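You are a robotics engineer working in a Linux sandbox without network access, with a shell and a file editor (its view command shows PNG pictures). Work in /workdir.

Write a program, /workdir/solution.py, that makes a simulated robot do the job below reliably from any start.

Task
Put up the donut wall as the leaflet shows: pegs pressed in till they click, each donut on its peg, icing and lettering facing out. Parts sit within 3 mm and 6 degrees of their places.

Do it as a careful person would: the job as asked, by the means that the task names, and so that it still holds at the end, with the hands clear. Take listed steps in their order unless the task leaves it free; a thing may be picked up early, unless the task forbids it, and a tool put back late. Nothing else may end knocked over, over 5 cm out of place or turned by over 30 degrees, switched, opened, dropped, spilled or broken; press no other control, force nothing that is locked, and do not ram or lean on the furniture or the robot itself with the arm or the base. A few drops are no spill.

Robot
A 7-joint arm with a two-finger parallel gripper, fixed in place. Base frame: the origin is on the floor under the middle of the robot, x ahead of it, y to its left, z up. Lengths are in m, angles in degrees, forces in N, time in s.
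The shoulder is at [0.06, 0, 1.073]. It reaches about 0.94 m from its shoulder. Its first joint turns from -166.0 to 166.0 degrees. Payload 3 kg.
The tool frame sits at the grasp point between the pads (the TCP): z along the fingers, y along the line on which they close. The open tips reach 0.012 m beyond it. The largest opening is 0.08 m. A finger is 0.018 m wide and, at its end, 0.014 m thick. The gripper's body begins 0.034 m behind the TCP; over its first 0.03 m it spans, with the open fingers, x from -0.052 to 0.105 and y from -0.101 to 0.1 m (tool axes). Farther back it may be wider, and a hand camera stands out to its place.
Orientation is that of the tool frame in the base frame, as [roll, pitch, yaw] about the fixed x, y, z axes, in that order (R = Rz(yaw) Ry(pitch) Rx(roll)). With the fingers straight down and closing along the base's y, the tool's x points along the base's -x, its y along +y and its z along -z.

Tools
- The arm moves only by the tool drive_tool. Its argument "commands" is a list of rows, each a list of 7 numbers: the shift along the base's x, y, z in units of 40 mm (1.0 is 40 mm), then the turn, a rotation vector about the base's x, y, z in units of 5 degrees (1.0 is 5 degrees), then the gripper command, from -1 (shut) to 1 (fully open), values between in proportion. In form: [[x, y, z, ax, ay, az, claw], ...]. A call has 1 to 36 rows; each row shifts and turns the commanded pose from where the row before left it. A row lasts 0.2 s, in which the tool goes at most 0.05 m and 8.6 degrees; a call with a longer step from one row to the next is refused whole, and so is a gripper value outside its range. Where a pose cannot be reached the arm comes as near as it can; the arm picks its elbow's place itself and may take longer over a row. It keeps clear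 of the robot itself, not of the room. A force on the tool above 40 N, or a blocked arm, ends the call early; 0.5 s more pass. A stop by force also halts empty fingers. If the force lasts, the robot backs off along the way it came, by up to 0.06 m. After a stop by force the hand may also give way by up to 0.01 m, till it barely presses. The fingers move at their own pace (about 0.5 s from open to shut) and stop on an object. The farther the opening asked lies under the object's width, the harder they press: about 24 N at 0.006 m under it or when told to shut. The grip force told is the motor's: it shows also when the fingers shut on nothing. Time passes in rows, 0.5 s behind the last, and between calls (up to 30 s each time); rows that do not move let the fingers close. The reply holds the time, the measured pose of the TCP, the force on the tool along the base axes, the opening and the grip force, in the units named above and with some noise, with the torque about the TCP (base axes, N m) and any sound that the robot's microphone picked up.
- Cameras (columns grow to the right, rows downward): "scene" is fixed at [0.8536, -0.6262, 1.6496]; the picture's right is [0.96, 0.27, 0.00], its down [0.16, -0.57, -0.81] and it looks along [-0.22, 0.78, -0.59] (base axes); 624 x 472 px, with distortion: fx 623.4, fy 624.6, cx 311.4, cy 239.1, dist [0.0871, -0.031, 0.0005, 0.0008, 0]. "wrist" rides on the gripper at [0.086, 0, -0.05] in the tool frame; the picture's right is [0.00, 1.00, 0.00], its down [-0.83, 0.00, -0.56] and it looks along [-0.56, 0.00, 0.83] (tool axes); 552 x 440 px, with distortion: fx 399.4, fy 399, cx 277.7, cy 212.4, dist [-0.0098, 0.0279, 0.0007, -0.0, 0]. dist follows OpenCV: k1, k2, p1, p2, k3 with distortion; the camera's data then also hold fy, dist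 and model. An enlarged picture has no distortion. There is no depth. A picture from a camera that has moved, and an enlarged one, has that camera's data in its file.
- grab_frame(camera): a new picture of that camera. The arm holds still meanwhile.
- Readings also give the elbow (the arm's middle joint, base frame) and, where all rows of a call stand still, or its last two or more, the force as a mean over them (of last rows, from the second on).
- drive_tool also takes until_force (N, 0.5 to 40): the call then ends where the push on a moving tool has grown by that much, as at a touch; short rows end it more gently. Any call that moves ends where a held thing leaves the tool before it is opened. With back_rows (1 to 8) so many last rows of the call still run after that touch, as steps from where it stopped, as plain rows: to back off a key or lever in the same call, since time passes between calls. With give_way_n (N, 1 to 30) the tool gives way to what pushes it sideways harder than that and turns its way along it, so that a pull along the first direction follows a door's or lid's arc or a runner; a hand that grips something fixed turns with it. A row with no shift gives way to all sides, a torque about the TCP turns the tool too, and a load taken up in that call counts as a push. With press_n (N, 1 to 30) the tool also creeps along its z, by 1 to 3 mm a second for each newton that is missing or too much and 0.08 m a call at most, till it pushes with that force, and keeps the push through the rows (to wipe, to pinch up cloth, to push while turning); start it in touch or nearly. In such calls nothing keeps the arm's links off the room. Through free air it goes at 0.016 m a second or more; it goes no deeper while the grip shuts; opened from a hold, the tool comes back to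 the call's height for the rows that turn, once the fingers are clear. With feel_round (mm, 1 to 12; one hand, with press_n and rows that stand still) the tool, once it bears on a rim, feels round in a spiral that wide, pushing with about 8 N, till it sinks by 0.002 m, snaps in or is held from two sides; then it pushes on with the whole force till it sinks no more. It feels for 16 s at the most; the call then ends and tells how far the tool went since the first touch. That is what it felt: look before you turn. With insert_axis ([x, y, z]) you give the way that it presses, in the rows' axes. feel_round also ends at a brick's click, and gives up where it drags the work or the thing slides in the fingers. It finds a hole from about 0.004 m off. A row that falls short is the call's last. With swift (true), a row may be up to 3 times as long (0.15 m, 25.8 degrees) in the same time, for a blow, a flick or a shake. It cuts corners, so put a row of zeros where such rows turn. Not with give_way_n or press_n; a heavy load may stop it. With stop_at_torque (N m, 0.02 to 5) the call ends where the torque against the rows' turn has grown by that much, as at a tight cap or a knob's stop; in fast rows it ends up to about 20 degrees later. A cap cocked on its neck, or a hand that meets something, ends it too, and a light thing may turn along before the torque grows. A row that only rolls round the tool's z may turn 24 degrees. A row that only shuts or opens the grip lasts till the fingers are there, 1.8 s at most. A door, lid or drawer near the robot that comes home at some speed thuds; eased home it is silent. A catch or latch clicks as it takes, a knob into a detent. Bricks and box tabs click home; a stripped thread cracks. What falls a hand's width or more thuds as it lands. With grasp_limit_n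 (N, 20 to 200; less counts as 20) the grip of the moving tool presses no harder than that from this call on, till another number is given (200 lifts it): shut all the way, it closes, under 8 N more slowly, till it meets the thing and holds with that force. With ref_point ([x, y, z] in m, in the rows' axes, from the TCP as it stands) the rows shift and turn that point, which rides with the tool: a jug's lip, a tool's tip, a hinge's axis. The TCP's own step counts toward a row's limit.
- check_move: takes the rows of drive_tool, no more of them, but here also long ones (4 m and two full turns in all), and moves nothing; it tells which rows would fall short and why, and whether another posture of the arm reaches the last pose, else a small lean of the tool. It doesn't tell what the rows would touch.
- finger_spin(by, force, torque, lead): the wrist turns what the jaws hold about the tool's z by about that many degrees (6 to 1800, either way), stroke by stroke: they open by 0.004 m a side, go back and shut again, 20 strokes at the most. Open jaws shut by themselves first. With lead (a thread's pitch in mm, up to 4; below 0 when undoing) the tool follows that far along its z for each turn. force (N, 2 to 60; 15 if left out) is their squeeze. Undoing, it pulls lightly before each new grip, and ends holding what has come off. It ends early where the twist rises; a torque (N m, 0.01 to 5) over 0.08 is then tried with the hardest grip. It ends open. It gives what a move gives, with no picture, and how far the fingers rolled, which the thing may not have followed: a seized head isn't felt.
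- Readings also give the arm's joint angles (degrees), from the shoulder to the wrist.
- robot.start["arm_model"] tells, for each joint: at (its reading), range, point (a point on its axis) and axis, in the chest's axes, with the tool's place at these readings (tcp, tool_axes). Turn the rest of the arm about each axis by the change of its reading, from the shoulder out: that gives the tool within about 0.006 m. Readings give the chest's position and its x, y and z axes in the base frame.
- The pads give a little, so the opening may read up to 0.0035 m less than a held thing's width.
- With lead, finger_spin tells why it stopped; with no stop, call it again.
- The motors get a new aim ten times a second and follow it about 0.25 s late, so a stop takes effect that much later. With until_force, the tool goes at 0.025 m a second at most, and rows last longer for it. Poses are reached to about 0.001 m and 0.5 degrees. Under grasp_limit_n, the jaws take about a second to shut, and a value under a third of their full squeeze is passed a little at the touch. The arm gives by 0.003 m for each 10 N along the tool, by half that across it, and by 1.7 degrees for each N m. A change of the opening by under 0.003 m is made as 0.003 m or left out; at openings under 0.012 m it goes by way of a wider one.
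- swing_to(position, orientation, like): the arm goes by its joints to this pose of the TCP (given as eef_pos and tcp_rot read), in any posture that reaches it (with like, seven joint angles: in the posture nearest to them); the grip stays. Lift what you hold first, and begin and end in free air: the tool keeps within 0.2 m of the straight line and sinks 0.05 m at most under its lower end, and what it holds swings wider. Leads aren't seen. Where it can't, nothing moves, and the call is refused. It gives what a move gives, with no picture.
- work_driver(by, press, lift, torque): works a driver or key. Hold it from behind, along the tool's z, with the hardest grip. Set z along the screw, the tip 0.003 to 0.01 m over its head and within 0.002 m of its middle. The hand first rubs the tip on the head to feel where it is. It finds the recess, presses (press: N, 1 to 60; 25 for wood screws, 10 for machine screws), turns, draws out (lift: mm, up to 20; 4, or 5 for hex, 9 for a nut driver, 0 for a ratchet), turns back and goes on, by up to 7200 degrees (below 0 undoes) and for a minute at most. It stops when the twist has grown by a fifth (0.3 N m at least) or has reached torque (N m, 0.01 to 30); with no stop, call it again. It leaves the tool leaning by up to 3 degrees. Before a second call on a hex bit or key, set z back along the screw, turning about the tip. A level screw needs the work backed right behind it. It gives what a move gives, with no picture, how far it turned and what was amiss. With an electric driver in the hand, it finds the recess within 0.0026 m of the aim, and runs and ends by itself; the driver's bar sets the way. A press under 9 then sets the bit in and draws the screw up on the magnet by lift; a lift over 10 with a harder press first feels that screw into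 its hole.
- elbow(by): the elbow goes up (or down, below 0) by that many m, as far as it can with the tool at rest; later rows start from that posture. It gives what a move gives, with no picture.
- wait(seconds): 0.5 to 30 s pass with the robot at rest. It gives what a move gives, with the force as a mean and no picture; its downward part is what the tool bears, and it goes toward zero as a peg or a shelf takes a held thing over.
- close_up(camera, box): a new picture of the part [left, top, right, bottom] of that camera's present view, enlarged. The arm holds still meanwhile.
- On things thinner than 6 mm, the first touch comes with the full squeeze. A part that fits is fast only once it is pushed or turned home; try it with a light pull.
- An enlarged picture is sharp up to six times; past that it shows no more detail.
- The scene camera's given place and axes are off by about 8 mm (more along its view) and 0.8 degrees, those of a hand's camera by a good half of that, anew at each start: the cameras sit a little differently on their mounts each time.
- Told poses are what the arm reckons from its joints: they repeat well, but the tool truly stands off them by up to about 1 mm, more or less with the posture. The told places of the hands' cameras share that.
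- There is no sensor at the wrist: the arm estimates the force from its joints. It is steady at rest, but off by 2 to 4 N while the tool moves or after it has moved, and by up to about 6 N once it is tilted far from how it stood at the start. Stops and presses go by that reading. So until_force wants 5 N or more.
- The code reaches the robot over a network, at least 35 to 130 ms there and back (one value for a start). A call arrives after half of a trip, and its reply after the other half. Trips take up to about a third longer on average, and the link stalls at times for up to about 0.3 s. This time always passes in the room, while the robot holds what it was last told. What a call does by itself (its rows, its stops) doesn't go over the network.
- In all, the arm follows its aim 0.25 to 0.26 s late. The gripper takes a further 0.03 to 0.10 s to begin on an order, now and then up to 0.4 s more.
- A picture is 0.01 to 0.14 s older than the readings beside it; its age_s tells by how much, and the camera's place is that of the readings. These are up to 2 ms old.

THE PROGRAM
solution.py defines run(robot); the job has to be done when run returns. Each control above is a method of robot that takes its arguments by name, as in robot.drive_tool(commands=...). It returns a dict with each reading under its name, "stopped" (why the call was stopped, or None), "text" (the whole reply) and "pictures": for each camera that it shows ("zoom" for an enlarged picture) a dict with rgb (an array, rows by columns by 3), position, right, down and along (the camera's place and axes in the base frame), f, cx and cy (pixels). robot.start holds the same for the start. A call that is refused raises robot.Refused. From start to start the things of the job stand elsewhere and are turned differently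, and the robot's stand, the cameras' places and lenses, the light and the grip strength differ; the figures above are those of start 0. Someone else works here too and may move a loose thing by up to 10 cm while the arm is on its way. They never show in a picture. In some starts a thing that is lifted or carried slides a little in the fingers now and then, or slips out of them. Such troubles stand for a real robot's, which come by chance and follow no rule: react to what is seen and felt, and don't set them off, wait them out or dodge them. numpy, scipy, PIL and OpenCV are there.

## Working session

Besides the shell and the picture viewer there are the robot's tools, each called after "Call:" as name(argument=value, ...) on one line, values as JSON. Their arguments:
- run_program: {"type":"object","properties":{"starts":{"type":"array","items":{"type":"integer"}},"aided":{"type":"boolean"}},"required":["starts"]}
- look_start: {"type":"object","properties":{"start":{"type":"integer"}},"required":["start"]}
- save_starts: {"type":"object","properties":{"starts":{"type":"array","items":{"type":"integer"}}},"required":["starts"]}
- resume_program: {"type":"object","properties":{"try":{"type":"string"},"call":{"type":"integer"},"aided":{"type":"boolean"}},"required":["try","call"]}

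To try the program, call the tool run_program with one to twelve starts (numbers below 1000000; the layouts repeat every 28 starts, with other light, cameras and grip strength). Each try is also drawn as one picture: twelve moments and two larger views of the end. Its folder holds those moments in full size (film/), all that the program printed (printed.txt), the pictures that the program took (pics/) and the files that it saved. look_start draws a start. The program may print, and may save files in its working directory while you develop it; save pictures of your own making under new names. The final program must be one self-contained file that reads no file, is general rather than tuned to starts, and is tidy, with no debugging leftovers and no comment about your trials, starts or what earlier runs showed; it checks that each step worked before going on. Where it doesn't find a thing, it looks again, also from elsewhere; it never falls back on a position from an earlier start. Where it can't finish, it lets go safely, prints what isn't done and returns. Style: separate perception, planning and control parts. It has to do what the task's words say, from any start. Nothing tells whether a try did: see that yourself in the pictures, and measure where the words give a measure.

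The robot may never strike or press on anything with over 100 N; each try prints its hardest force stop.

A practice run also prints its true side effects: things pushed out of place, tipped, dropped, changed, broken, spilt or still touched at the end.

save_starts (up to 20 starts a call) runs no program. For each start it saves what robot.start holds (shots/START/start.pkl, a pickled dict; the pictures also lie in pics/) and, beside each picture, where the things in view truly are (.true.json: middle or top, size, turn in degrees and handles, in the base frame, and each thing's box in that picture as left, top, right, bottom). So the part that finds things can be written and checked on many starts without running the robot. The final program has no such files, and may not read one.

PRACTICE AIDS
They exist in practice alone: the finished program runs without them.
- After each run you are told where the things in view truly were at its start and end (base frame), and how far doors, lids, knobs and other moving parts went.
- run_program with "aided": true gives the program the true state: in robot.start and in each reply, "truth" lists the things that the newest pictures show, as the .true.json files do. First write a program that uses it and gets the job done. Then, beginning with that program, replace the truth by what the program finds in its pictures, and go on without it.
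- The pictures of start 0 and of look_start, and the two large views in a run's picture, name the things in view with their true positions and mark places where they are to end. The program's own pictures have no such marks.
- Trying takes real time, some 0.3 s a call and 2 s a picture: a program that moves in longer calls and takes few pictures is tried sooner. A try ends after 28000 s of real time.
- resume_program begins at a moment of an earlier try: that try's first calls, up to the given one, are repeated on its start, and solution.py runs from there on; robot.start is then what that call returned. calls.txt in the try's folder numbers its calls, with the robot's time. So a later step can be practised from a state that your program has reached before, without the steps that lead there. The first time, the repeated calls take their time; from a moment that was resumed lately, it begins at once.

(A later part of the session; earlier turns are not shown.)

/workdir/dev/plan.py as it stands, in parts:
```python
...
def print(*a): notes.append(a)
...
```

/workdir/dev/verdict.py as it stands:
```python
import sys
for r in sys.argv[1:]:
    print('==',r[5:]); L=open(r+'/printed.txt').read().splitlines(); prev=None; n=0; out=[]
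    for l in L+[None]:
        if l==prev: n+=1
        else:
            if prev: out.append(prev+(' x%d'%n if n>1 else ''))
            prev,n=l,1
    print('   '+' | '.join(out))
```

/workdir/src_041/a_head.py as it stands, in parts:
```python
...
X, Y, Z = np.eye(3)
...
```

Call:
run_program(starts=[220,221,222,223,224,225,226,227,228,229,230,231])

```text
start 220: the program ran to its end; ended at 707 s after 475 calls; force stops 0; side effects: none; picture: runs/048_start220/film.png
truly, at the start (base frame, m): peg board middle [0.199, 0.814, 0.856], turned 57.0 degrees; donut sign middle [0.342, 0.576, 0.761], turned -90.0 degrees; pink ring donut middle [0.521, 0.313, 0.757], turned -45.0 degrees; brown ring donut middle [0.691, 0.289, 0.757], turned 7.0 degrees; white ring donut middle [0.73, 0.452, 0.757], turned -106.0 degrees; white ring donut middle [0.779, 0.309, 0.757], turned 24.0 degrees; pink ring donut middle [0.628, 0.394, 0.757], turned 97.0 degrees; brown ring donut middle [0.466, 0.409, 0.75], turned 171.0 degrees; donut peg middle [0.181, 0.658, 0.773], turned -52.0 degrees; donut peg middle [0.219, 0.687, 0.773], turned -52.0 degrees; donut peg middle [0.257, 0.716, 0.773], turned -52.0 degrees; donut peg middle [0.21, 0.62, 0.773], turned -52.0 degrees; donut peg middle [0.248, 0.649, 0.773], turned -52.0 degrees; donut peg middle [0.286, 0.678, 0.773], turned -52.0 degrees
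truly, at the end (base frame, m): peg board middle [0.555, 0.605, 0.856], turned -45.0 degrees; donut sign middle [0.555, 0.605, 0.969], turned -45.0 degrees; pink ring donut middle [0.478, 0.649, 0.903], turned 133.0 degrees; brown ring donut middle [0.6, 0.53, 0.828], turned 135.0 degrees; white ring donut middle [0.479, 0.649, 0.828], turned -51.0 degrees; white ring donut middle [0.599, 0.529, 0.903], turned 134.0 degrees; pink ring donut middle [0.539, 0.589, 0.828], turned 130.0 degrees; brown ring donut middle [0.539, 0.589, 0.903], turned -45.0 degrees; donut peg middle [0.599, 0.529, 0.906], turned 135.0 degrees; donut peg middle [0.479, 0.649, 0.906], turned 135.0 degrees; donut peg middle [0.539, 0.589, 0.905], turned 135.0 degrees; donut peg middle [0.479, 0.649, 0.831], turned -111.0 degrees; donut peg middle [0.539, 0.589, 0.831], turned -47.0 degrees; donut peg middle [0.599, 0.529, 0.831], turned 137.0 degrees; marble foot middle [0.559, 0.608, 0.756], turned -45.0 degrees; peg holder middle [0.234, 0.667, 0.748], turned -52.0 degrees
The donut wall is up.

start 221: the program ran to its end; ended at 732 s after 483 calls; force stops 0; side effects: none; picture: runs/048_start221/film.png
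truly, at the start (base frame, m): peg board middle [0.226, 0.761, 0.856], turned 20.0 degrees; donut sign middle [0.512, 0.738, 0.761], turned -76.0 degrees; pink ring donut middle [0.392, 0.41, 0.75], turned -43.0 degrees; brown ring donut middle [0.816, 0.144, 0.754], turned -57.0 degrees; white ring donut middle [0.714, 0.037, 0.757], turned 168.0 degrees; white ring donut middle [0.754, 0.203, 0.757], turned -48.0 degrees; pink ring donut middle [0.338, 0.352, 0.75], turned -163.0 degrees; brown ring donut middle [0.877, 0.22, 0.75], turned 43.0 degrees; donut peg middle [0.313, 0.543, 0.773], turned -44.0 degrees; donut peg middle [0.346, 0.577, 0.773], turned -44.0 degrees; donut peg middle [0.38, 0.612, 0.773], turned -44.0 degrees; donut peg middle [0.348, 0.509, 0.773], turned -44.0 degrees; donut peg middle [0.381, 0.544, 0.773], turned -44.0 degrees; donut peg middle [0.414, 0.579, 0.773], turned -44.0 degrees; peg holder middle [0.364, 0.561, 0.748], turned -44.0 degrees; marble foot middle [0.559, 0.467, 0.756], turned -45.0 degrees
truly, at the end (base frame, m): peg board middle [0.556, 0.463, 0.856], turned -45.0 degrees; donut sign middle [0.555, 0.463, 0.969], turned -45.0 degrees; pink ring donut middle [0.539, 0.447, 0.828], turned 137.0 degrees; brown ring donut middle [0.539, 0.447, 0.903], turned -50.0 degrees; white ring donut middle [0.599, 0.388, 0.903], turned -45.0 degrees; white ring donut middle [0.48, 0.508, 0.828], turned 135.0 degrees; pink ring donut middle [0.48, 0.508, 0.903], turned -45.0 degrees; brown ring donut middle [0.6, 0.388, 0.828], turned 86.0 degrees; donut peg middle [0.54, 0.447, 0.831], turned 135.0 degrees; donut peg middle [0.54, 0.447, 0.905], turned 135.0 degrees; donut peg middle [0.6, 0.387, 0.906], turned 138.0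 degrees; donut peg middle [0.6, 0.387, 0.83], turned 138.0 degrees; donut peg middle [0.48, 0.508, 0.831], turned -153.0 degrees; donut peg middle [0.479, 0.507, 0.906], turned -47.0 degrees; marble foot middle [0.559, 0.467, 0.756], turned -45.0 degrees; peg holder middle [0.364, 0.56, 0.748], turned -44.0 degrees
hang donut: the donut had to be laid out first
The donut wall is up.

start 222: the program ran to its end; ended at 796 s after 531 calls; force stops 0; side effects: none; picture: runs/048_start222/film.png
truly, at the start (base frame, m): peg board middle [0.14, 0.753, 0.856], turned 46.0 degrees; donut sign middle [0.384, 0.752, 0.761], turned 32.0 degrees; pink ring donut middle [0.472, 0.377, 0.75], turned 144.0 degrees; brown ring donut middle [0.293, 0.437, 0.75], turned 47.0 degrees; white ring donut middle [0.733, 0.343, 0.757], turned -170.0 degrees; white ring donut middle [0.724, 0.174, 0.75], turned -122.0 degrees; pink ring donut middle [0.427, 0.228, 0.75], turned 43.0 degrees; brown ring donut middle [0.58, 0.323, 0.757], turned -4.0 degrees; donut peg middle [0.146, 0.567, 0.773], turned -17.0 degrees; donut peg middle [0.161, 0.613, 0.773], turned -17.0 degrees; donut peg middle [0.175, 0.658, 0.773], turned -17.0 degrees; donut peg middle [0.192, 0.552, 0.773], turned -17.0 degrees; donut peg middle [0.206, 0.598, 0.773], turned -17.0 degrees; donut peg middle [0.221, 0.644, 0.773], turned -17.0 degrees; peg holder middle [0.183, 0.605, 0.748], turned -17.0 degrees
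truly, at the end (base frame, m): peg board middle [0.485, 0.534, 0.856], turned -45.0 degrees; donut sign middle [0.485, 0.534, 0.969], turned -45.0 degrees; pink ring donut middle [0.47, 0.518, 0.828], turned -44.0 degrees; brown ring donut middle [0.469, 0.518, 0.903], turned 134.0 degrees; white ring donut middle [0.409, 0.578, 0.828], turned -46.0 degrees; white ring donut middle [0.529, 0.457, 0.903], turned -45.0 degrees; pink ring donut middle [0.41, 0.579, 0.903], turned 130.0 degrees; brown ring donut middle [0.529, 0.458, 0.827], turned 134.0 degrees; donut peg middle [0.409, 0.578, 0.83], turned 135.0 degrees; donut peg middle [0.409, 0.578, 0.905], turned 135.0 degrees; donut peg middle [0.529, 0.458, 0.905], turned 135.0 degrees; donut peg middle [0.529, 0.458, 0.83], turned 137.0 degrees; donut peg middle [0.469, 0.518, 0.83], turned 136.0 degrees; donut peg middle [0.469, 0.518, 0.905], turned 39.0 degrees; marble foot middle [0.488, 0.537, 0.756], turned -45.0 degrees; peg holder middle [0.184, 0.607, 0.748], turned -17.0 degrees
hang donut: the donut is not where it was
The donut wall is up.

start 223: the program ran to its end; ended at 950 s after 622 calls; force stops 0; side effects: none; picture: runs/048_start223/film.png
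truly, at the start (base frame, m): peg board middle [0.287, 0.83, 0.856], turned 37.0 degrees; donut sign middle [0.376, 0.465, 0.761], turned 68.0 degrees; pink ring donut middle [0.636, 0.092, 0.75], turned 141.0 degrees; brown ring donut middle [0.551, 0.267, 0.75], turned 51.0 degrees; white ring donut middle [0.8, 0.355, 0.757], turned 60.0 degrees; white ring donut middle [0.904, 0.219, 0.75], turned 56.0 degrees; pink ring donut middle [0.756, 0.067, 0.754], turned -47.0 degrees; brown ring donut middle [0.457, 0.39, 0.75], turned 176.0 degrees; donut peg middle [0.297, 0.654, 0.773], turned -67.0 degrees; donut peg middle [0.342, 0.673, 0.773], turned -67.0 degrees; donut peg middle [0.386, 0.692, 0.773], turned -67.0 degrees; donut peg middle [0.316, 0.61, 0.773], turned -67.0 degrees; donut peg middle [0.36, 0.629, 0.773], turned -67.0 degrees; donut peg middle [0.405, 0.648, 0.773], turned -67.0 degrees
truly, at the end (base frame, m): peg board middle [0.591, 0.499, 0.856], turned -45.0 degrees; donut sign middle [0.591, 0.499, 0.969], turned -45.0 degrees; pink ring donut middle [0.514, 0.543, 0.903], turned -46.0 degrees; brown ring donut middle [0.574, 0.483, 0.903], turned 132.0 degrees; white ring donut middle [0.634, 0.423, 0.903], turned -38.0 degrees; white ring donut middle [0.515, 0.544, 0.828], turned 133.0 degrees; pink ring donut middle [0.574, 0.483, 0.828], turned -107.0 degrees; brown ring donut middle [0.635, 0.423, 0.828], turned -47.0 degrees; donut peg middle [0.514, 0.543, 0.905], turned -132.0 degrees; donut peg middle [0.634, 0.423, 0.905], turned -45.0 degrees; donut peg middle [0.574, 0.483, 0.905], turned 134.0 degrees; donut peg middle [0.514, 0.543, 0.831], turned -166.0 degrees; donut peg middle [0.574, 0.483, 0.831], turned 136.0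 degrees; donut peg middle [0.634, 0.423, 0.831], turned 137.0 degrees; marble foot middle [0.594, 0.502, 0.756], turned -45.0 degrees; peg holder middle [0.351, 0.649, 0.748], turned -67.0 degrees
hang donut: the fingers met something
hang donut: the fingers met something
hang donut: the fingers met something
hang donut: the fingers met something
hang donut: the fingers met something
hang donut: the donut had to be laid out first
The donut wall is up.

start 224: the program ran to its end; ended at 799 s after 531 calls; force stops 0; side effects: none; picture: runs/048_start224/film.png
truly, at the start (base frame, m): peg board middle [0.288, 0.704, 0.856], turned 53.0 degrees; donut sign middle [0.388, 0.487, 0.761], turned -115.0 degrees; pink ring donut middle [0.651, 0.188, 0.757], turned -165.0 degrees; brown ring donut middle [0.484, 0.397, 0.75], turned 59.0 degrees; white ring donut middle [0.552, 0.312, 0.75], turned 124.0 degrees; white ring donut middle [0.888, 0.199, 0.755], turned 115.0 degrees; pink ring donut middle [0.749, 0.347, 0.756], turned 39.0 degrees; brown ring donut middle [0.772, 0.106, 0.757], turned -83.0 degrees; donut peg middle [0.26, 0.556, 0.773], turned -45.0 degrees; donut peg middle [0.294, 0.59, 0.773], turned -45.0 degrees; donut peg middle [0.328, 0.624, 0.773], turned -45.0 degrees; donut peg middle [0.294, 0.522, 0.773], turned -45.0 degrees; donut peg middle [0.328, 0.556, 0.773], turned -45.0 degrees; donut peg middle [0.362, 0.59, 0.773], turned -45.0 degrees; peg holder middle [0.311, 0.573, 0.748], turned -45.0 degrees
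truly, at the end (base frame, m): peg board middle [0.59, 0.499, 0.856], turned -45.0 degrees; donut sign middle [0.59, 0.499, 0.969], turned -45.0 degrees; pink ring donut middle [0.514, 0.543, 0.903], turned 136.0 degrees; brown ring donut middle [0.573, 0.482, 0.903], turned 132.0 degrees; white ring donut middle [0.634, 0.423, 0.903], turned -45.0 degrees; white ring donut middle [0.515, 0.544, 0.828], turned -45.0 degrees; pink ring donut middle [0.574, 0.483, 0.828], turned 132.0 degrees; brown ring donut middle [0.635, 0.424, 0.828], turned 137.0 degrees; donut peg middle [0.634, 0.423, 0.905], turned -117.0 degrees; donut peg middle [0.574, 0.483, 0.906], turned 135.0 degrees; donut peg middle [0.514, 0.543, 0.906], turned -84.0 degrees; donut peg middle [0.514, 0.544, 0.831], turned -134.0 degrees; donut peg middle [0.634, 0.423, 0.831], turned 135.0 degrees; donut peg middle [0.574, 0.483, 0.831], turned -87.0 degrees; marble foot middle [0.594, 0.502, 0.756], turned -45.0 degrees; peg holder middle [0.311, 0.575, 0.748], turned -45.0 degrees
hang donut: the donut had to be laid out first
hang donut: the donut had to be laid out first
The donut wall is up.

start 225: the program ran to its end; ended at 808 s after 563 calls; force stops 0; side effects: none; picture: runs/048_start225/film.png
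truly, at the start (base frame, m): peg board middle [0.268, 0.648, 0.856], turned 73.0 degrees; donut sign middle [0.45, 0.383, 0.761], turned 55.0 degrees; pink ring donut middle [0.616, 0.108, 0.75], turned -158.0 degrees; brown ring donut middle [0.544, 0.21, 0.75], turned 102.0 degrees; white ring donut middle [0.555, 0.352, 0.75], turned -109.0 degrees; white ring donut middle [0.857, 0.29, 0.756], turned 139.0 degrees; pink ring donut middle [0.78, -0.002, 0.75], turned -151.0 degrees; brown ring donut middle [0.72, 0.256, 0.756], turned -131.0 degrees; donut peg middle [0.343, 0.438, 0.773], turned -43.0 degrees; donut peg middle [0.376, 0.473, 0.773], turned -43.0 degrees; donut peg middle [0.408, 0.508, 0.773], turned -43.0 degrees; donut peg middle [0.379, 0.405, 0.773], turned -43.0 degrees; donut peg middle [0.411, 0.441, 0.773], turned -43.0 degrees; donut peg middle [0.444, 0.476, 0.773], turned -43.0 degrees; peg holder middle [0.394, 0.457, 0.748], turned -43.0 degrees; board holder middle [0.268, 0.648, 0.757], turned -17.0 degrees
truly, at the end (base frame, m): peg board middle [0.626, 0.464, 0.856], turned -45.0 degrees; donut sign middle [0.625, 0.464, 0.969], turned -45.0 degrees; pink ring donut middle [0.549, 0.509, 0.903], turned -50.0 degrees; brown ring donut middle [0.609, 0.448, 0.902], turned -47.0 degrees; white ring donut middle [0.669, 0.388, 0.903], turned -57.0 degrees; white ring donut middle [0.549, 0.508, 0.828], turned -46.0 degrees; pink ring donut middle [0.609, 0.448, 0.828], turned -44.0 degrees; brown ring donut middle [0.67, 0.389, 0.828], turned -46.0 degrees; donut peg middle [0.669, 0.388, 0.905], turned 135.0 degrees; donut peg middle [0.549, 0.508, 0.83], turned 135.0 degrees; donut peg middle [0.549, 0.508, 0.906],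 turned 135.0 degrees; donut peg middle [0.67, 0.388, 0.83], turned 133.0 degrees; donut peg middle [0.61, 0.448, 0.831], turned 136.0 degrees; donut peg middle [0.609, 0.448, 0.905], turned -144.0 degrees; marble foot middle [0.629, 0.467, 0.756], turned -45.0 degrees; peg holder middle [0.393, 0.457, 0.748], turned -43.0 degrees
press peg: it slipped out of the fingers
hang donut: the donut had to be laid out first
The donut wall is up.

start 226: the program ran to its end; ended at 785 s after 507 calls; force stops 0; side effects: none; picture: runs/048_start226/film.png
truly, at the start (base frame, m): peg board middle [0.198, 0.799, 0.856], turned 54.0 degrees; donut sign middle [0.273, 0.677, 0.761], turned 139.0 degrees; pink ring donut middle [0.412, 0.242, 0.75], turned -178.0 degrees; brown ring donut middle [0.517, 0.179, 0.757], turned 157.0 degrees; white ring donut middle [0.395, 0.424, 0.75], turned 110.0 degrees; white ring donut middle [0.809, 0.256, 0.755], turned 10.0 degrees; pink ring donut middle [0.716, 0.301, 0.757], turned -75.0 degrees; brown ring donut middle [0.719, 0.167, 0.757], turned -26.0 degrees; donut peg middle [0.209, 0.473, 0.773], turned -17.0 degrees; donut peg middle [0.223, 0.519, 0.773], turned -17.0 degrees; donut peg middle [0.237, 0.565, 0.773], turned -17.0 degrees; donut peg middle [0.255, 0.459, 0.773], turned -17.0 degrees; donut peg middle [0.269, 0.505, 0.773], turned -17.0 degrees; donut peg middle [0.283, 0.551, 0.773], turned -17.0 degrees; slate platter middle [0.647, 0.208, 0.743], turned -40.0 degrees; marble foot middle [0.523, 0.502, 0.756], turned -45.0 degrees
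truly, at the end (base frame, m): peg board middle [0.52, 0.498, 0.856], turned -45.0 degrees; donut sign middle [0.52, 0.496, 0.969], turned -45.0 degrees; pink ring donut middle [0.445, 0.542, 0.903], turned -48.0 degrees; brown ring donut middle [0.504, 0.481, 0.903], turned -50.0 degrees; white ring donut middle [0.564, 0.421, 0.903], turned -45.0 degrees; white ring donut middle [0.445, 0.543, 0.828], turned 125.0 degrees; pink ring donut middle [0.505, 0.481, 0.827], turned 134.0 degrees; brown ring donut middle [0.564, 0.422, 0.827], turned 132.0 degrees; donut peg middle [0.505, 0.482, 0.83], turned 135.0 degrees; donut peg middle [0.504, 0.481, 0.906], turned 134.0 degrees; donut peg middle [0.564, 0.421, 0.905], turned -124.0 degrees; donut peg middle [0.564, 0.422, 0.83], turned 132.0 degrees; donut peg middle [0.444, 0.541, 0.905], turned -146.0 degrees; donut peg middle [0.444, 0.542, 0.83], turned 133.0 degrees; marble foot middle [0.523, 0.502, 0.756], turned -45.0 degrees; peg holder middle [0.245, 0.513, 0.748], turned -17.0 degrees
press peg: it slipped out of the fingers
The donut wall is up.

start 227: the program ran to its end; ended at 758 s after 530 calls; force stops 2, the hardest at 73 N; side effects: none; picture: runs/048_start227/film.png
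truly, at the start (base frame, m): peg board middle [0.328, 0.576, 0.856], turned 25.0 degrees; donut sign middle [0.435, 0.193, 0.761], turned -48.0 degrees; pink ring donut middle [0.615, 0.026, 0.75], turned 102.0 degrees; brown ring donut middle [0.819, 0.127, 0.755], turned 104.0 degrees; white ring donut middle [0.905, -0.076, 0.75], turned 44.0 degrees; white ring donut middle [0.843, -0.025, 0.757], turned -132.0 degrees; pink ring donut middle [0.781, -0.177, 0.754], turned -65.0 degrees; brown ring donut middle [0.515, 0.104, 0.75], turned 172.0 degrees; donut peg middle [0.276, 0.347, 0.773], turned -48.0 degrees; donut peg middle [0.311, 0.379, 0.773], turned -48.0 degrees; donut peg middle [0.347, 0.412, 0.773], turned -48.0 degrees; donut peg middle [0.308, 0.311, 0.773], turned -48.0 degrees; donut peg middle [0.344, 0.344, 0.773], turned -48.0 degrees; donut peg middle [0.379, 0.376, 0.773], turned -48.0 degrees; slate platter middle [0.771, -0.028, 0.743], turned -45.0 degrees; marble foot middle [0.629, 0.255, 0.756], turned -45.0 degrees
truly, at the end (base frame, m): peg board middle [0.627, 0.251, 0.856], turned -45.0 degrees; donut sign middle [0.626, 0.251, 0.969], turned -45.0 degrees; pink ring donut middle [0.551, 0.296, 0.903], turned -44.0 degrees; brown ring donut middle [0.671, 0.174, 0.828], turned -123.0 degrees; white ring donut middle [0.551, 0.296, 0.828], turned -45.0 degrees; white ring donut middle [0.671, 0.175, 0.903], turned 138.0 degrees; pink ring donut middle [0.611, 0.235, 0.828], turned 129.0 degrees; brown ring donut middle [0.611, 0.235, 0.903], turned -46.0 degrees; donut peg middle [0.671, 0.175, 0.905], turned 135.0 degrees; donut peg middle [0.551, 0.295, 0.831], turned 135.0 degrees; donut peg middle [0.611, 0.235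, 0.905], turned -146.0 degrees; donut peg middle [0.611, 0.235, 0.83], turned -124.0 degrees; donut peg middle [0.671, 0.175, 0.83], turned 134.0 degrees; donut peg middle [0.551, 0.295, 0.906], turned 136.0 degrees; marble foot middle [0.629, 0.255, 0.756], turned -45.0 degrees; peg holder middle [0.33, 0.36, 0.748], turned -47.0 degrees
press peg: it slipped out of the fingers
hang donut: the donut had to be laid out first
The donut wall is up.

start 228: the program ran to its end; ended at 711 s after 478 calls; force stops 1, the hardest at 40 N; side effects: none; picture: runs/048_start228/film.png
truly, at the start (base frame, m): peg board middle [0.248, 0.651, 0.856], turned 42.0 degrees; donut sign middle [0.458, 0.685, 0.761], turned 129.0 degrees; pink ring donut middle [0.922, 0.195, 0.757], turned 101.0 degrees; brown ring donut middle [0.492, 0.322, 0.75], turned -128.0 degrees; white ring donut middle [0.592, 0.235, 0.75], turned 162.0 degrees; white ring donut middle [0.781, 0.198, 0.757], turned 153.0 degrees; pink ring donut middle [0.819, 0.301, 0.757], turned -97.0 degrees; brown ring donut middle [0.852, 0.124, 0.757], turned 146.0 degrees; donut peg middle [0.284, 0.537, 0.773], turned -54.0 degrees; donut peg middle [0.322, 0.565, 0.773], turned -54.0 degrees; donut peg middle [0.361, 0.594, 0.773], turned -54.0 degrees; donut peg middle [0.312, 0.498, 0.773], turned -54.0 degrees; donut peg middle [0.351, 0.527, 0.773], turned -54.0 degrees; donut peg middle [0.389, 0.555, 0.773], turned -54.0 degrees
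truly, at the end (base frame, m): peg board middle [0.627, 0.463, 0.856], turned -45.0 degrees; donut sign middle [0.627, 0.462, 0.969], turned -45.0 degrees; pink ring donut middle [0.61, 0.447, 0.828], turned 133.0 degrees; brown ring donut middle [0.61, 0.446, 0.903], turned 135.0 degrees; white ring donut middle [0.67, 0.387, 0.903], turned -44.0 degrees; white ring donut middle [0.55, 0.507, 0.828], turned -46.0 degrees; pink ring donut middle [0.55, 0.507, 0.903], turned -47.0 degrees; brown ring donut middle [0.67, 0.387, 0.828], turned 138.0 degrees; donut peg middle [0.55, 0.507, 0.906], turned -96.0 degrees; donut peg middle [0.67, 0.387, 0.906], turned -46.0 degrees; donut peg middle [0.611, 0.447, 0.906], turned -46.0 degrees; donut peg middle [0.551, 0.507, 0.831], turned -137.0 degrees; donut peg middle [0.611, 0.447, 0.83], turned 136.0 degrees; donut peg middle [0.67, 0.387, 0.831], turned 133.0 degrees; marble foot middle [0.629, 0.467, 0.756], turned -45.0 degrees; peg holder middle [0.336, 0.543, 0.748], turned -54.0 degrees
hang donut: the donut had to be laid out first
The donut wall is up.

start 229: the program ran to its end; ended at 738 s after 510 calls; force stops 0; side effects: none; picture: runs/048_start229/film.png
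truly, at the start (base frame, m): peg board middle [0.158, 0.712, 0.856], turned 35.0 degrees; donut sign middle [0.328, 0.691, 0.761], turned -71.0 degrees; pink ring donut middle [0.475, 0.267, 0.75], turned 158.0 degrees; brown ring donut middle [0.828, 0.171, 0.75], turned -4.0 degrees; white ring donut middle [0.546, 0.131, 0.757], turned 169.0 degrees; white ring donut middle [0.696, 0.19, 0.757], turned -70.0 degrees; pink ring donut middle [0.423, 0.204, 0.75], turned -141.0 degrees; brown ring donut middle [0.38, 0.333, 0.75], turned -104.0 degrees; donut peg middle [0.161, 0.541, 0.773], turned -61.0 degrees; donut peg middle [0.204, 0.565, 0.773], turned -61.0 degrees; donut peg middle [0.246, 0.588, 0.773], turned -61.0 degrees; donut peg middle [0.185, 0.499, 0.773], turned -61.0 degrees; donut peg middle [0.227, 0.523, 0.773], turned -61.0 degrees; donut peg middle [0.269, 0.546, 0.773], turned -61.0 degrees; peg holder middle [0.215, 0.544, 0.748], turned -61.0 degrees; marble foot middle [0.488, 0.467, 0.756], turned -45.0 degrees
truly, at the end (base frame, m): peg board middle [0.484, 0.464, 0.856], turned -45.0 degrees; donut sign middle [0.483, 0.462, 0.969], turned -46.0 degrees; pink ring donut middle [0.468, 0.448, 0.828], turned -45.0 degrees; brown ring donut middle [0.468, 0.448, 0.903], turned 133.0 degrees; white ring donut middle [0.527, 0.387, 0.903], turned 141.0 degrees; white ring donut middle [0.408, 0.509, 0.828], turned 136.0 degrees; pink ring donut middle [0.408, 0.508, 0.903], turned -47.0 degrees; brown ring donut middle [0.527, 0.388, 0.827], turned -55.0 degrees; donut peg middle [0.407, 0.507, 0.905], turned -45.0 degrees; donut peg middle [0.527, 0.387, 0.905], turned -46.0 degrees; donut peg middle [0.467, 0.447, 0.905],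 turned 134.0 degrees; donut peg middle [0.408, 0.508, 0.83], turned -147.0 degrees; donut peg middle [0.468, 0.448, 0.83], turned -49.0 degrees; donut peg middle [0.527, 0.388, 0.83], turned 136.0 degrees; marble foot middle [0.488, 0.467, 0.756], turned -45.0 degrees; peg holder middle [0.216, 0.542, 0.748], turned -61.0 degrees
hang donut: it slipped out of the fingers
move donut: the hung donut is out of reach
The donut wall is up.

start 230: the program ran to its end; ended at 644 s after 449 calls; force stops 0; side effects: none; picture: runs/048_start230/film.png
truly, at the start (base frame, m): peg board middle [0.157, 0.754, 0.856], turned 77.0 degrees; donut sign middle [0.385, 0.695, 0.761], turned -148.0 degrees; pink ring donut middle [0.506, 0.076, 0.756], turned -32.0 degrees; brown ring donut middle [0.328, 0.407, 0.75], turned 63.0 degrees; white ring donut middle [0.675, 0.058, 0.75], turned 79.0 degrees; white ring donut middle [0.616, 0.275, 0.757], turned 173.0 degrees; pink ring donut middle [0.761, 0.114, 0.75], turned -153.0 degrees; brown ring donut middle [0.465, 0.304, 0.75], turned 151.0 degrees; donut peg middle [0.155, 0.462, 0.773], turned -49.0 degrees; donut peg middle [0.192, 0.493, 0.773], turned -49.0 degrees; donut peg middle [0.228, 0.524, 0.773], turned -49.0 degrees; donut peg middle [0.187, 0.425, 0.773], turned -49.0 degrees; donut peg middle [0.223, 0.457, 0.773], turned -49.0 degrees; donut peg middle [0.26, 0.488, 0.773], turned -49.0 degrees; slate platter middle [0.607, 0.173, 0.743], turned -48.0 degrees
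truly, at the end (base frame, m): peg board middle [0.484, 0.464, 0.856], turned -45.0 degrees; donut sign middle [0.483, 0.463, 0.969], turned -45.0 degrees; pink ring donut middle [0.408, 0.508, 0.903], turned 134.0 degrees; brown ring donut middle [0.467, 0.447, 0.903], turned 128.0 degrees; white ring donut middle [0.408, 0.507, 0.828], turned -45.0 degrees; white ring donut middle [0.528, 0.387, 0.903], turned 143.0 degrees; pink ring donut middle [0.467, 0.447, 0.828], turned -45.0 degrees; brown ring donut middle [0.528, 0.387, 0.828], turned -45.0 degrees; donut peg middle [0.407, 0.507, 0.906], turned -45.0 degrees; donut peg middle [0.528, 0.387, 0.905], turned -45.0 degrees; donut peg middle [0.467, 0.447, 0.906], turned 135.0 degrees; donut peg middle [0.408, 0.508, 0.831], turned -109.0 degrees; donut peg middle [0.468, 0.448, 0.831], turned 137.0 degrees; donut peg middle [0.528, 0.388, 0.831], turned 137.0 degrees; marble foot middle [0.488, 0.467, 0.756], turned -45.0 degrees; peg holder middle [0.207, 0.474, 0.748], turned -50.0 degrees
The donut wall is up.

start 231: the program ran to its end; ended at 903 s after 605 calls; force stops 0; side effects: none; picture: runs/048_start231/film.png
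truly, at the start (base frame, m): peg board middle [0.331, 0.802, 0.856], turned 32.0 degrees; donut sign middle [0.411, 0.495, 0.761], turned -116.0 degrees; pink ring donut middle [0.506, 0.449, 0.75], turned 77.0 degrees; brown ring donut middle [0.769, 0.385, 0.75], turned 43.0 degrees; white ring donut middle [0.572, 0.28, 0.75], turned 44.0 degrees; white ring donut middle [0.731, 0.281, 0.757], turned -164.0 degrees; pink ring donut middle [0.764, 0.189, 0.757], turned 45.0 degrees; brown ring donut middle [0.901, 0.238, 0.757], turned -147.0 degrees; donut peg middle [0.318, 0.619, 0.773], turned -39.0 degrees; donut peg middle [0.348, 0.656, 0.773], turned -39.0 degrees; donut peg middle [0.378, 0.694, 0.773], turned -39.0 degrees; donut peg middle [0.355, 0.589, 0.773], turned -39.0 degrees; donut peg middle [0.386, 0.626, 0.773], turned -39.0 degrees; donut peg middle [0.416, 0.664, 0.773], turned -39.0 degrees
truly, at the end (base frame, m): peg board middle [0.626, 0.535, 0.856], turned -45.0 degrees; donut sign middle [0.626, 0.534, 0.969], turned -45.0 degrees; pink ring donut middle [0.55, 0.579, 0.903], turned -44.0 degrees; brown ring donut middle [0.61, 0.52, 0.903], turned -45.0 degrees; white ring donut middle [0.67, 0.459, 0.903], turned 45.0 degrees; white ring donut middle [0.55, 0.58, 0.828], turned -47.0 degrees; pink ring donut middle [0.61, 0.519, 0.828], turned 130.0 degrees; brown ring donut middle [0.67, 0.459, 0.828], turned -44.0 degrees; donut peg middle [0.669, 0.459, 0.906], turned 135.0 degrees; donut peg middle [0.609, 0.519, 0.906], turned 135.0 degrees; donut peg middle [0.549, 0.579, 0.906], turned -158.0 degrees; donut peg middle [0.67, 0.459, 0.83], turned 134.0 degrees; donut peg middle [0.61, 0.519, 0.831], turned 136.0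 degrees; donut peg middle [0.549, 0.579, 0.831], turned -151.0 degrees; marble foot middle [0.629, 0.537, 0.756], turned -45.0 degrees; peg holder middle [0.368, 0.642, 0.748], turned -39.0 degrees
hang donut: the donut had to be laid out first
hang donut: it slipped out of the fingers
The donut wall is up.
```

```bash
cd /workdir && cp solution.py dev/final_048.py && rm -rf src_048 && cp -r src src_048 && cat dev/ends042.py | head -60; ls runs/048_start227; python dev/verdict.py runs/048_* | tail -30
```

```text
import numpy as np
# true end positions as told (mm resolution): foot, yaw, board, sign, donuts (colour), pegs
R = {
208: ((.417,.467),-45,(.413,.463,.856),(.412,.462,.969),[('p',.397,.447,.828),('b',.397,.447,.903),('w',.337,.508,.828),('w',.457,.387,.903),('p',.337,.507,.903),('b',.458,.388,.828)],[(.397,.447,.905),(.336,.507,.905),(.457,.387,.905),(.457,.387,.83),(.397,.447,.83),(.337,.508,.831)]),
209: ((.629,.467),-45,(.626,.464,.856),(.626,.463,.969),[('p',.549,.507,.903),('b',.67,.388,.828),('w',.549,.508,.828),('w',.67,.388,.903),('p',.61,.448,.828),('b',.61,.448,.903)],[(.55,.508,.83),(.67,.388,.906),(.549,.508,.906),(.67,.388,.831),(.61,.448,.83),(.61,.448,.905)]),
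210: ((.488,.537),-45,(.485,.533,.856),(.484,.532,.969),[('p',.408,.577,.903),('b',.468,.516,.902),('w',.409,.577,.828),('w',.529,.457,.903),('p',.469,.518,.828),('b',.53,.458,.828)],[(.529,.457,.905),(.408,.577,.905),(.469,.517,.905),(.409,.577,.831),(.469,.517,.83),(.529,.457,.831)]),
211: ((.488,.537),-45,(.486,.534,.856),(.485,.534,.969),[('p',.41,.578,.903),('b',.469,.517,.903),('w',.529,.457,.903),('w',.409,.577,.828),('p',.471,.519,.828),('b',.531,.458,.828)],[(.469,.518,.905),(.409,.578,.905),(.529,.457,.906),(.53,.457,.831),(.469,.518,.831),(.409,.578,.83)]),
212: ((.488,.325),-45,(.484,.323,.856),(.484,.322,.969),[('p',.467,.306,.828),('b',.528,.247,.827),('w',.528,.246,.903),('w',.408,.366,.828),('p',.409,.367,.902),('b',.467,.306,.902)],[(.468,.307,.831),(.408,.367,.831),(.468,.306,.905),(.528,.246,.83),(.408,.367,.905),(.528,.246,.905)]),
213: ((.7,.325),-45,(.696,.323,.856),(.696,.322,.969),[('p',.681,.307,.828),('b',.681,.307,.903),('w',.74,.246,.903),('w',.621,.368,.828),('p',.619,.366,.903),('b',.741,.247,.828)],[(.62,.367,.831),(.62,.366,.905),(.74,.246,.906),(.68,.306,.906),(.68,.307,.831),(.74,.246,.831)]),
214: ((.523,.502),-45,(.521,.498,.856),(.52,.497,.969),[('p',.444,.541,.903),('b',.504,.481,.903),('w',.563,.42,.903),('w',.444,.541,.828),('p',.505,.482,.828),('b',.564,.421,.828)],[(.504,.481,.905),(.564,.421,.905),(.444,.542,.905),(.565,.422,.831),(.505,.482,.831),(.445,.542,.831)]),
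215: ((.559,.467),-45,(.555,.464,.856),(.555,.464,.969),[('p',.538,.448,.828),('b',.539,.449,.903),('w',.48,.509,.828),('w',.598,.388,.902),('p',.478,.508,.903),('b',.599,.388,.828)],[(.478,.508,.905),(.538,.448,.905),(.479,.508,.831),(.539,.448,.83),(.599,.388,.83),(.599,.388,.905)]),
216: ((.559,.467),-45,(.556,.463,.856),(.556,.463,.969),[('p',.48,.507,.903),('b',.6,.387,.828),('w',.481,.508,.828),('w',.599,.386,.903),('p',.54,.449,.828),('b',.541,.448,.903)],[(.48,.507,.905),(.6,.387,.905),(.54,.447,.905),(.48,.507,.831),(.54,.447,.831),(.6,.387,.83)]),
217: ((.559,.537),-45,(.555,.535,.856),(.555,.534,.969),[('p',.54,.519,.828),('b',.539,.519,.902),('w',.599,.459,.903),('w',.479,.579,.828),('p',.479,.579,.903),('b',.599,.459,.828)],[(.538,.519,.905),(.599,.459,.905),(.479,.579,.905),(.539,.519,.83),(.599,.459,.83),(.479,.579,.83)]),
218: ((.825,-.165),-90,(.821,-.164,.856),(.821,-.165,.969),[('p',.798,-.164,.828),('b',.797,-.249,.828),('w',.798,-.249,.903),('w',.798,-.079,.828),('p',.798,-.079,.903),('b',.798,-.164,.903)],[(.798,-.164,.905),(.798,-.249,.905),(.798,-.079,.905),(.798,-.249,.83),(.798,-.164,.831),(.798,-.079,.831)]),
219: ((.629,.537),-45,(.627,.534,.856),(.626,.533,.969),[('p',.55,.577,.903),('b',.611,.518,.903),('w',.67,.457,.903),('w',.55,.577,.827),('p',.612,.518,.828),('b',.67,.457,.827)],[(.671,.457,.905),(.611,.517,.905),(.55,.578,.905),(.671,.457,.83),(.611,.518,.83),(.551,.578,.83)]),
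}
for s,(foot,yaw,board,sign,donuts,pegs) in R.items():
    a=np.radians(yaw+90); X=np.array([np.cos(a),np.sin(a)]); Y=np.array([-X[1],X[0]])
    loc=lambda p:np.array([(np.array(p[:2])-board[:2])@X,(np.array(p[:2])-board[:2])@Y,p[2]])
    pe=[];de=[];order=''
    for z in (.9055,.8305):
        for y in (.085,0,-.085):
            w=np.array([-.0228,y,z]); pe.append(min(np.linalg.norm(loc(p)-w) for p in pegs))
            w=w-(0,0,.0027); c,e=min(((d[0],np.linalg.norm(loc(d[1:])-w)) for d in donuts),key=lambda t:t[1]); de.append(e); order+=c
    print(s,order,'peg max %.1f  donut max %.1f mm'%(max(pe)*1e3,max(de)*1e3),'sign',((loc(sign)-(0,0,.969))*1e3).round(1))
calls.txt
film
film.png
pics
printed.txt
solution.py
== 048_start220
   The donut wall is up.
== 048_start221
   hang donut: the donut had to be laid out first | The donut wall is up.
== 048_start222
   hang donut: the donut is not where it was | The donut wall is up.
== 048_start223
   hang donut: the fingers met something x5 | hang donut: the donut had to be laid out first | The donut wall is up.
== 048_start224
   hang donut: the donut had to be laid out first x2 | The donut wall is up.
== 048_start225
   press peg: it slipped out of the fingers | hang donut: the donut had to be laid out first | The donut wall is up.
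== 048_start226
   press peg: it slipped out of the fingers | The donut wall is up.
== 048_start227
   press peg: it slipped out of the fingers | hang donut: the donut had to be laid out first | The donut wall is up.
== 048_start228
   hang donut: the donut had to be laid out first | The donut wall is up.
== 048_start229
   hang donut: it slipped out of the fingers | move donut: the hung donut is out of reach | The donut wall is up.
== 048_start230
   The donut wall is up.
== 048_start231
   hang donut: the donut had to be laid out first | hang donut: it slipped out of the fingers | The donut wall is up.
```

```bash
cd /workdir && for s in 227 228; do echo == $s; grep -n -i -E "stop|force" runs/048_start$s/calls.txt | grep -v until_force | head -20; cat runs/048_start$s/printed.txt; done; head -5 runs/048_start227/calls.txt | cut -c1-400
```

```text
== 227
press peg: it slipped out of the fingers
hang donut: the donut had to be laid out first
The donut wall is up.
== 228
hang donut: the donut had to be laid out first
The donut wall is up.
1 2.2 s drive_tool
2 4.9 s swing_to
3 5.0 s grab_frame
4 7.5 s swing_to
5 7.6 s grab_frame
```

```bash
cd /workdir && cat > dev/ends048.py <<'EOF'
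import numpy as np
R = {
220: (-45,(.555,.605,.856),(.555,.605,.969),[('p',.478,.649,.903),('b',.6,.53,.828),('w',.479,.649,.828),('w',.599,.529,.903),('p',.539,.589,.828),('b',.539,.589,.903)],[(.599,.529,.906),(.479,.649,.906),(.539,.589,.905),(.479,.649,.831),(.539,.589,.831),(.599,.529,.831)]),
221: (-45,(.556,.463,.856),(.555,.463,.969),[('p',.539,.447,.828),('b',.539,.447,.903),('w',.599,.388,.903),('w',.48,.508,.828),('p',.48,.508,.903),('b',.6,.388,.828)],[(.54,.447,.831),(.54,.447,.905),(.6,.387,.906),(.6,.387,.83),(.48,.508,.831),(.479,.507,.906)]),
222: (-45,(.485,.534,.856),(.485,.534,.969),[('p',.47,.518,.828),('b',.469,.518,.903),('w',.409,.578,.828),('w',.529,.457,.903),('p',.41,.579,.903),('b',.529,.458,.827)],[(.409,.578,.83),(.409,.578,.905),(.529,.458,.905),(.529,.458,.83),(.469,.518,.83),(.469,.518,.905)]),
223: (-45,(.591,.499,.856),(.591,.499,.969),[('p',.514,.543,.903),('b',.574,.483,.903),('w',.634,.423,.903),('w',.515,.544,.828),('p',.574,.483,.828),('b',.635,.423,.828)],[(.514,.543,.905),(.634,.423,.905),(.574,.483,.905),(.514,.543,.831),(.574,.483,.831),(.634,.423,.831)]),
224: (-45,(.59,.499,.856),(.59,.499,.969),[('p',.514,.543,.903),('b',.573,.482,.903),('w',.634,.423,.903),('w',.515,.544,.828),('p',.574,.483,.828),('b',.635,.424,.828)],[(.634,.423,.905),(.574,.483,.906),(.514,.543,.906),(.514,.544,.831),(.634,.423,.831),(.574,.483,.831)]),
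225: (-45,(.626,.464,.856),(.625,.464,.969),[('p',.549,.509,.903),('b',.609,.448,.902),('w',.669,.388,.903),('w',.549,.508,.828),('p',.609,.448,.828),('b',.67,.389,.828)],[(.669,.388,.905),(.549,.508,.83),(.549,.508,.906),(.67,.388,.83),(.61,.448,.831),(.609,.448,.905)]),
226: (-45,(.52,.498,.856),(.52,.496,.969),[('p',.445,.542,.903),('b',.504,.481,.903),('w',.564,.421,.903),('w',.445,.543,.828),('p',.505,.481,.827),('b',.564,.422,.827)],[(.505,.482,.83),(.504,.481,.906),(.564,.421,.905),(.564,.422,.83),(.444,.541,.905),(.444,.542,.83)]),
227: (-45,(.627,.251,.856),(.626,.251,.969),[('p',.551,.296,.903),('b',.671,.174,.828),('w',.551,.296,.828),('w',.671,.175,.903),('p',.611,.235,.828),('b',.611,.235,.903)],[(.671,.175,.905),(.551,.295,.831),(.611,.235,.905),(.611,.235,.83),(.671,.175,.83),(.551,.295,.906)]),
228: (-45,(.627,.463,.856),(.627,.462,.969),[('p',.61,.447,.828),('b',.61,.446,.903),('w',.67,.387,.903),('w',.55,.507,.828),('p',.55,.507,.903),('b',.67,.387,.828)],[(.55,.507,.906),(.67,.387,.906),(.611,.447,.906),(.551,.507,.831),(.611,.447,.83),(.67,.387,.831)]),
229: (-45,(.484,.464,.856),(.483,.462,.969),[('p',.468,.448,.828),('b',.468,.448,.903),('w',.527,.387,.903),('w',.408,.509,.828),('p',.408,.508,.903),('b',.527,.388,.827)],[(.407,.507,.905),(.527,.387,.905),(.467,.447,.905),(.408,.508,.83),(.468,.448,.83),(.527,.388,.83)]),
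230: (-45,(.484,.464,.856),(.483,.463,.969),[('p',.408,.508,.903),('b',.467,.447,.903),('w',.408,.507,.828),('w',.528,.387,.903),('p',.467,.447,.828),('b',.528,.387,.828)],[(.407,.507,.906),(.528,.387,.905),(.467,.447,.906),(.408,.508,.831),(.468,.448,.831),(.528,.388,.831)]),
231: (-45,(.626,.535,.856),(.626,.534,.969),[('p',.55,.579,.903),('b',.61,.52,.903),('w',.67,.459,.903),('w',.55,.58,.828),('p',.61,.519,.828),('b',.67,.459,.828)],[(.669,.459,.906),(.609,.519,.906),(.549,.579,.906),(.67,.459,.83),(.61,.519,.831),(.549,.579,.831)]),
}
for s,(yaw,board,sign,donuts,pegs) in R.items():
    a=np.radians(yaw+90); X=np.array([np.cos(a),np.sin(a)]); Y=np.array([-X[1],X[0]])
    loc=lambda p:np.array([(np.array(p[:2])-board[:2])@X,(np.array(p[:2])-board[:2])@Y,p[2]])
    pe=[];de=[];order=''
    for z in (.9055,.8305):
        for y in (.085,0,-.085):
            w=np.array([-.0228,y,z]); pe.append(min(np.linalg.norm(loc(p)-w) for p in pegs))
            w=w-(0,0,.0027); c,e=min(((d[0],np.linalg.norm(loc(d[1:])-w)) for d in donuts),key=lambda t:t[1]); de.append(e); order+=c
    print(s,order,'peg max %.1f  donut max %.1f mm'%(max(pe)*1e3,max(de)*1e3),'sign',((loc(sign)-(0,0,.969))*1e3).round(1))
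EOF
python dev/ends048.py; awk '{print $4}' runs/048_start227/calls.txt | sort | uniq -c; grep -v -E "^[0-9]+ [0-9.]+ s [a-z_]+$" runs/048_start227/calls.txt | head; ls runs/048_start227/pics | wc -l; ls runs/048_start227/film
```

```text
220 pbwwpb peg max 0.5  donut max 1.6 mm sign [0. 0. 0.]
221 pbwwpb peg max 1.2  donut max 1.6 mm sign [-0.7  0.7  0. ]
222 pbwwpb peg max 0.5  donut max 1.6 mm sign [0. 0. 0.]
223 pbwwpb peg max 1.1  donut max 1.1 mm sign [0. 0. 0.]
224 pbwwpb peg max 1.2  donut max 1.6 mm sign [0. 0. 0.]
225 pbwwpb peg max 1.1  donut max 1.3 mm sign [-0.7  0.7  0. ]
226 pbwwpb peg max 1.2  donut max 1.6 mm sign [-1.4 -1.4  0. ]
227 pbwwpb peg max 0.5  donut max 1.1 mm sign [-0.7  0.7  0. ]
228 pbwwpb peg max 1.1  donut max 1.3 mm sign [-0.7 -0.7  0. ]
229 pbwwpb peg max 1.3  donut max 1.3 mm sign [-2.1 -0.7  0. ]
230 pbwwpb peg max 1.3  donut max 1.3 mm sign [-1.4 -0.   0. ]
231 pbwwpb peg max 1.1  donut max 1.1 mm sign [-0.7 -0.7  0. ]
    214 drive_tool
    110 grab_frame
    168 swing_to
     38 wait
224
00_0s.png
01_41s.png
02_67s.png
03_104s.png
04_134s.png
05_189s.png
06_236s.png
07_329s.png
08_408s.png
09_561s.png
10_657s.png
11_758s.png
```

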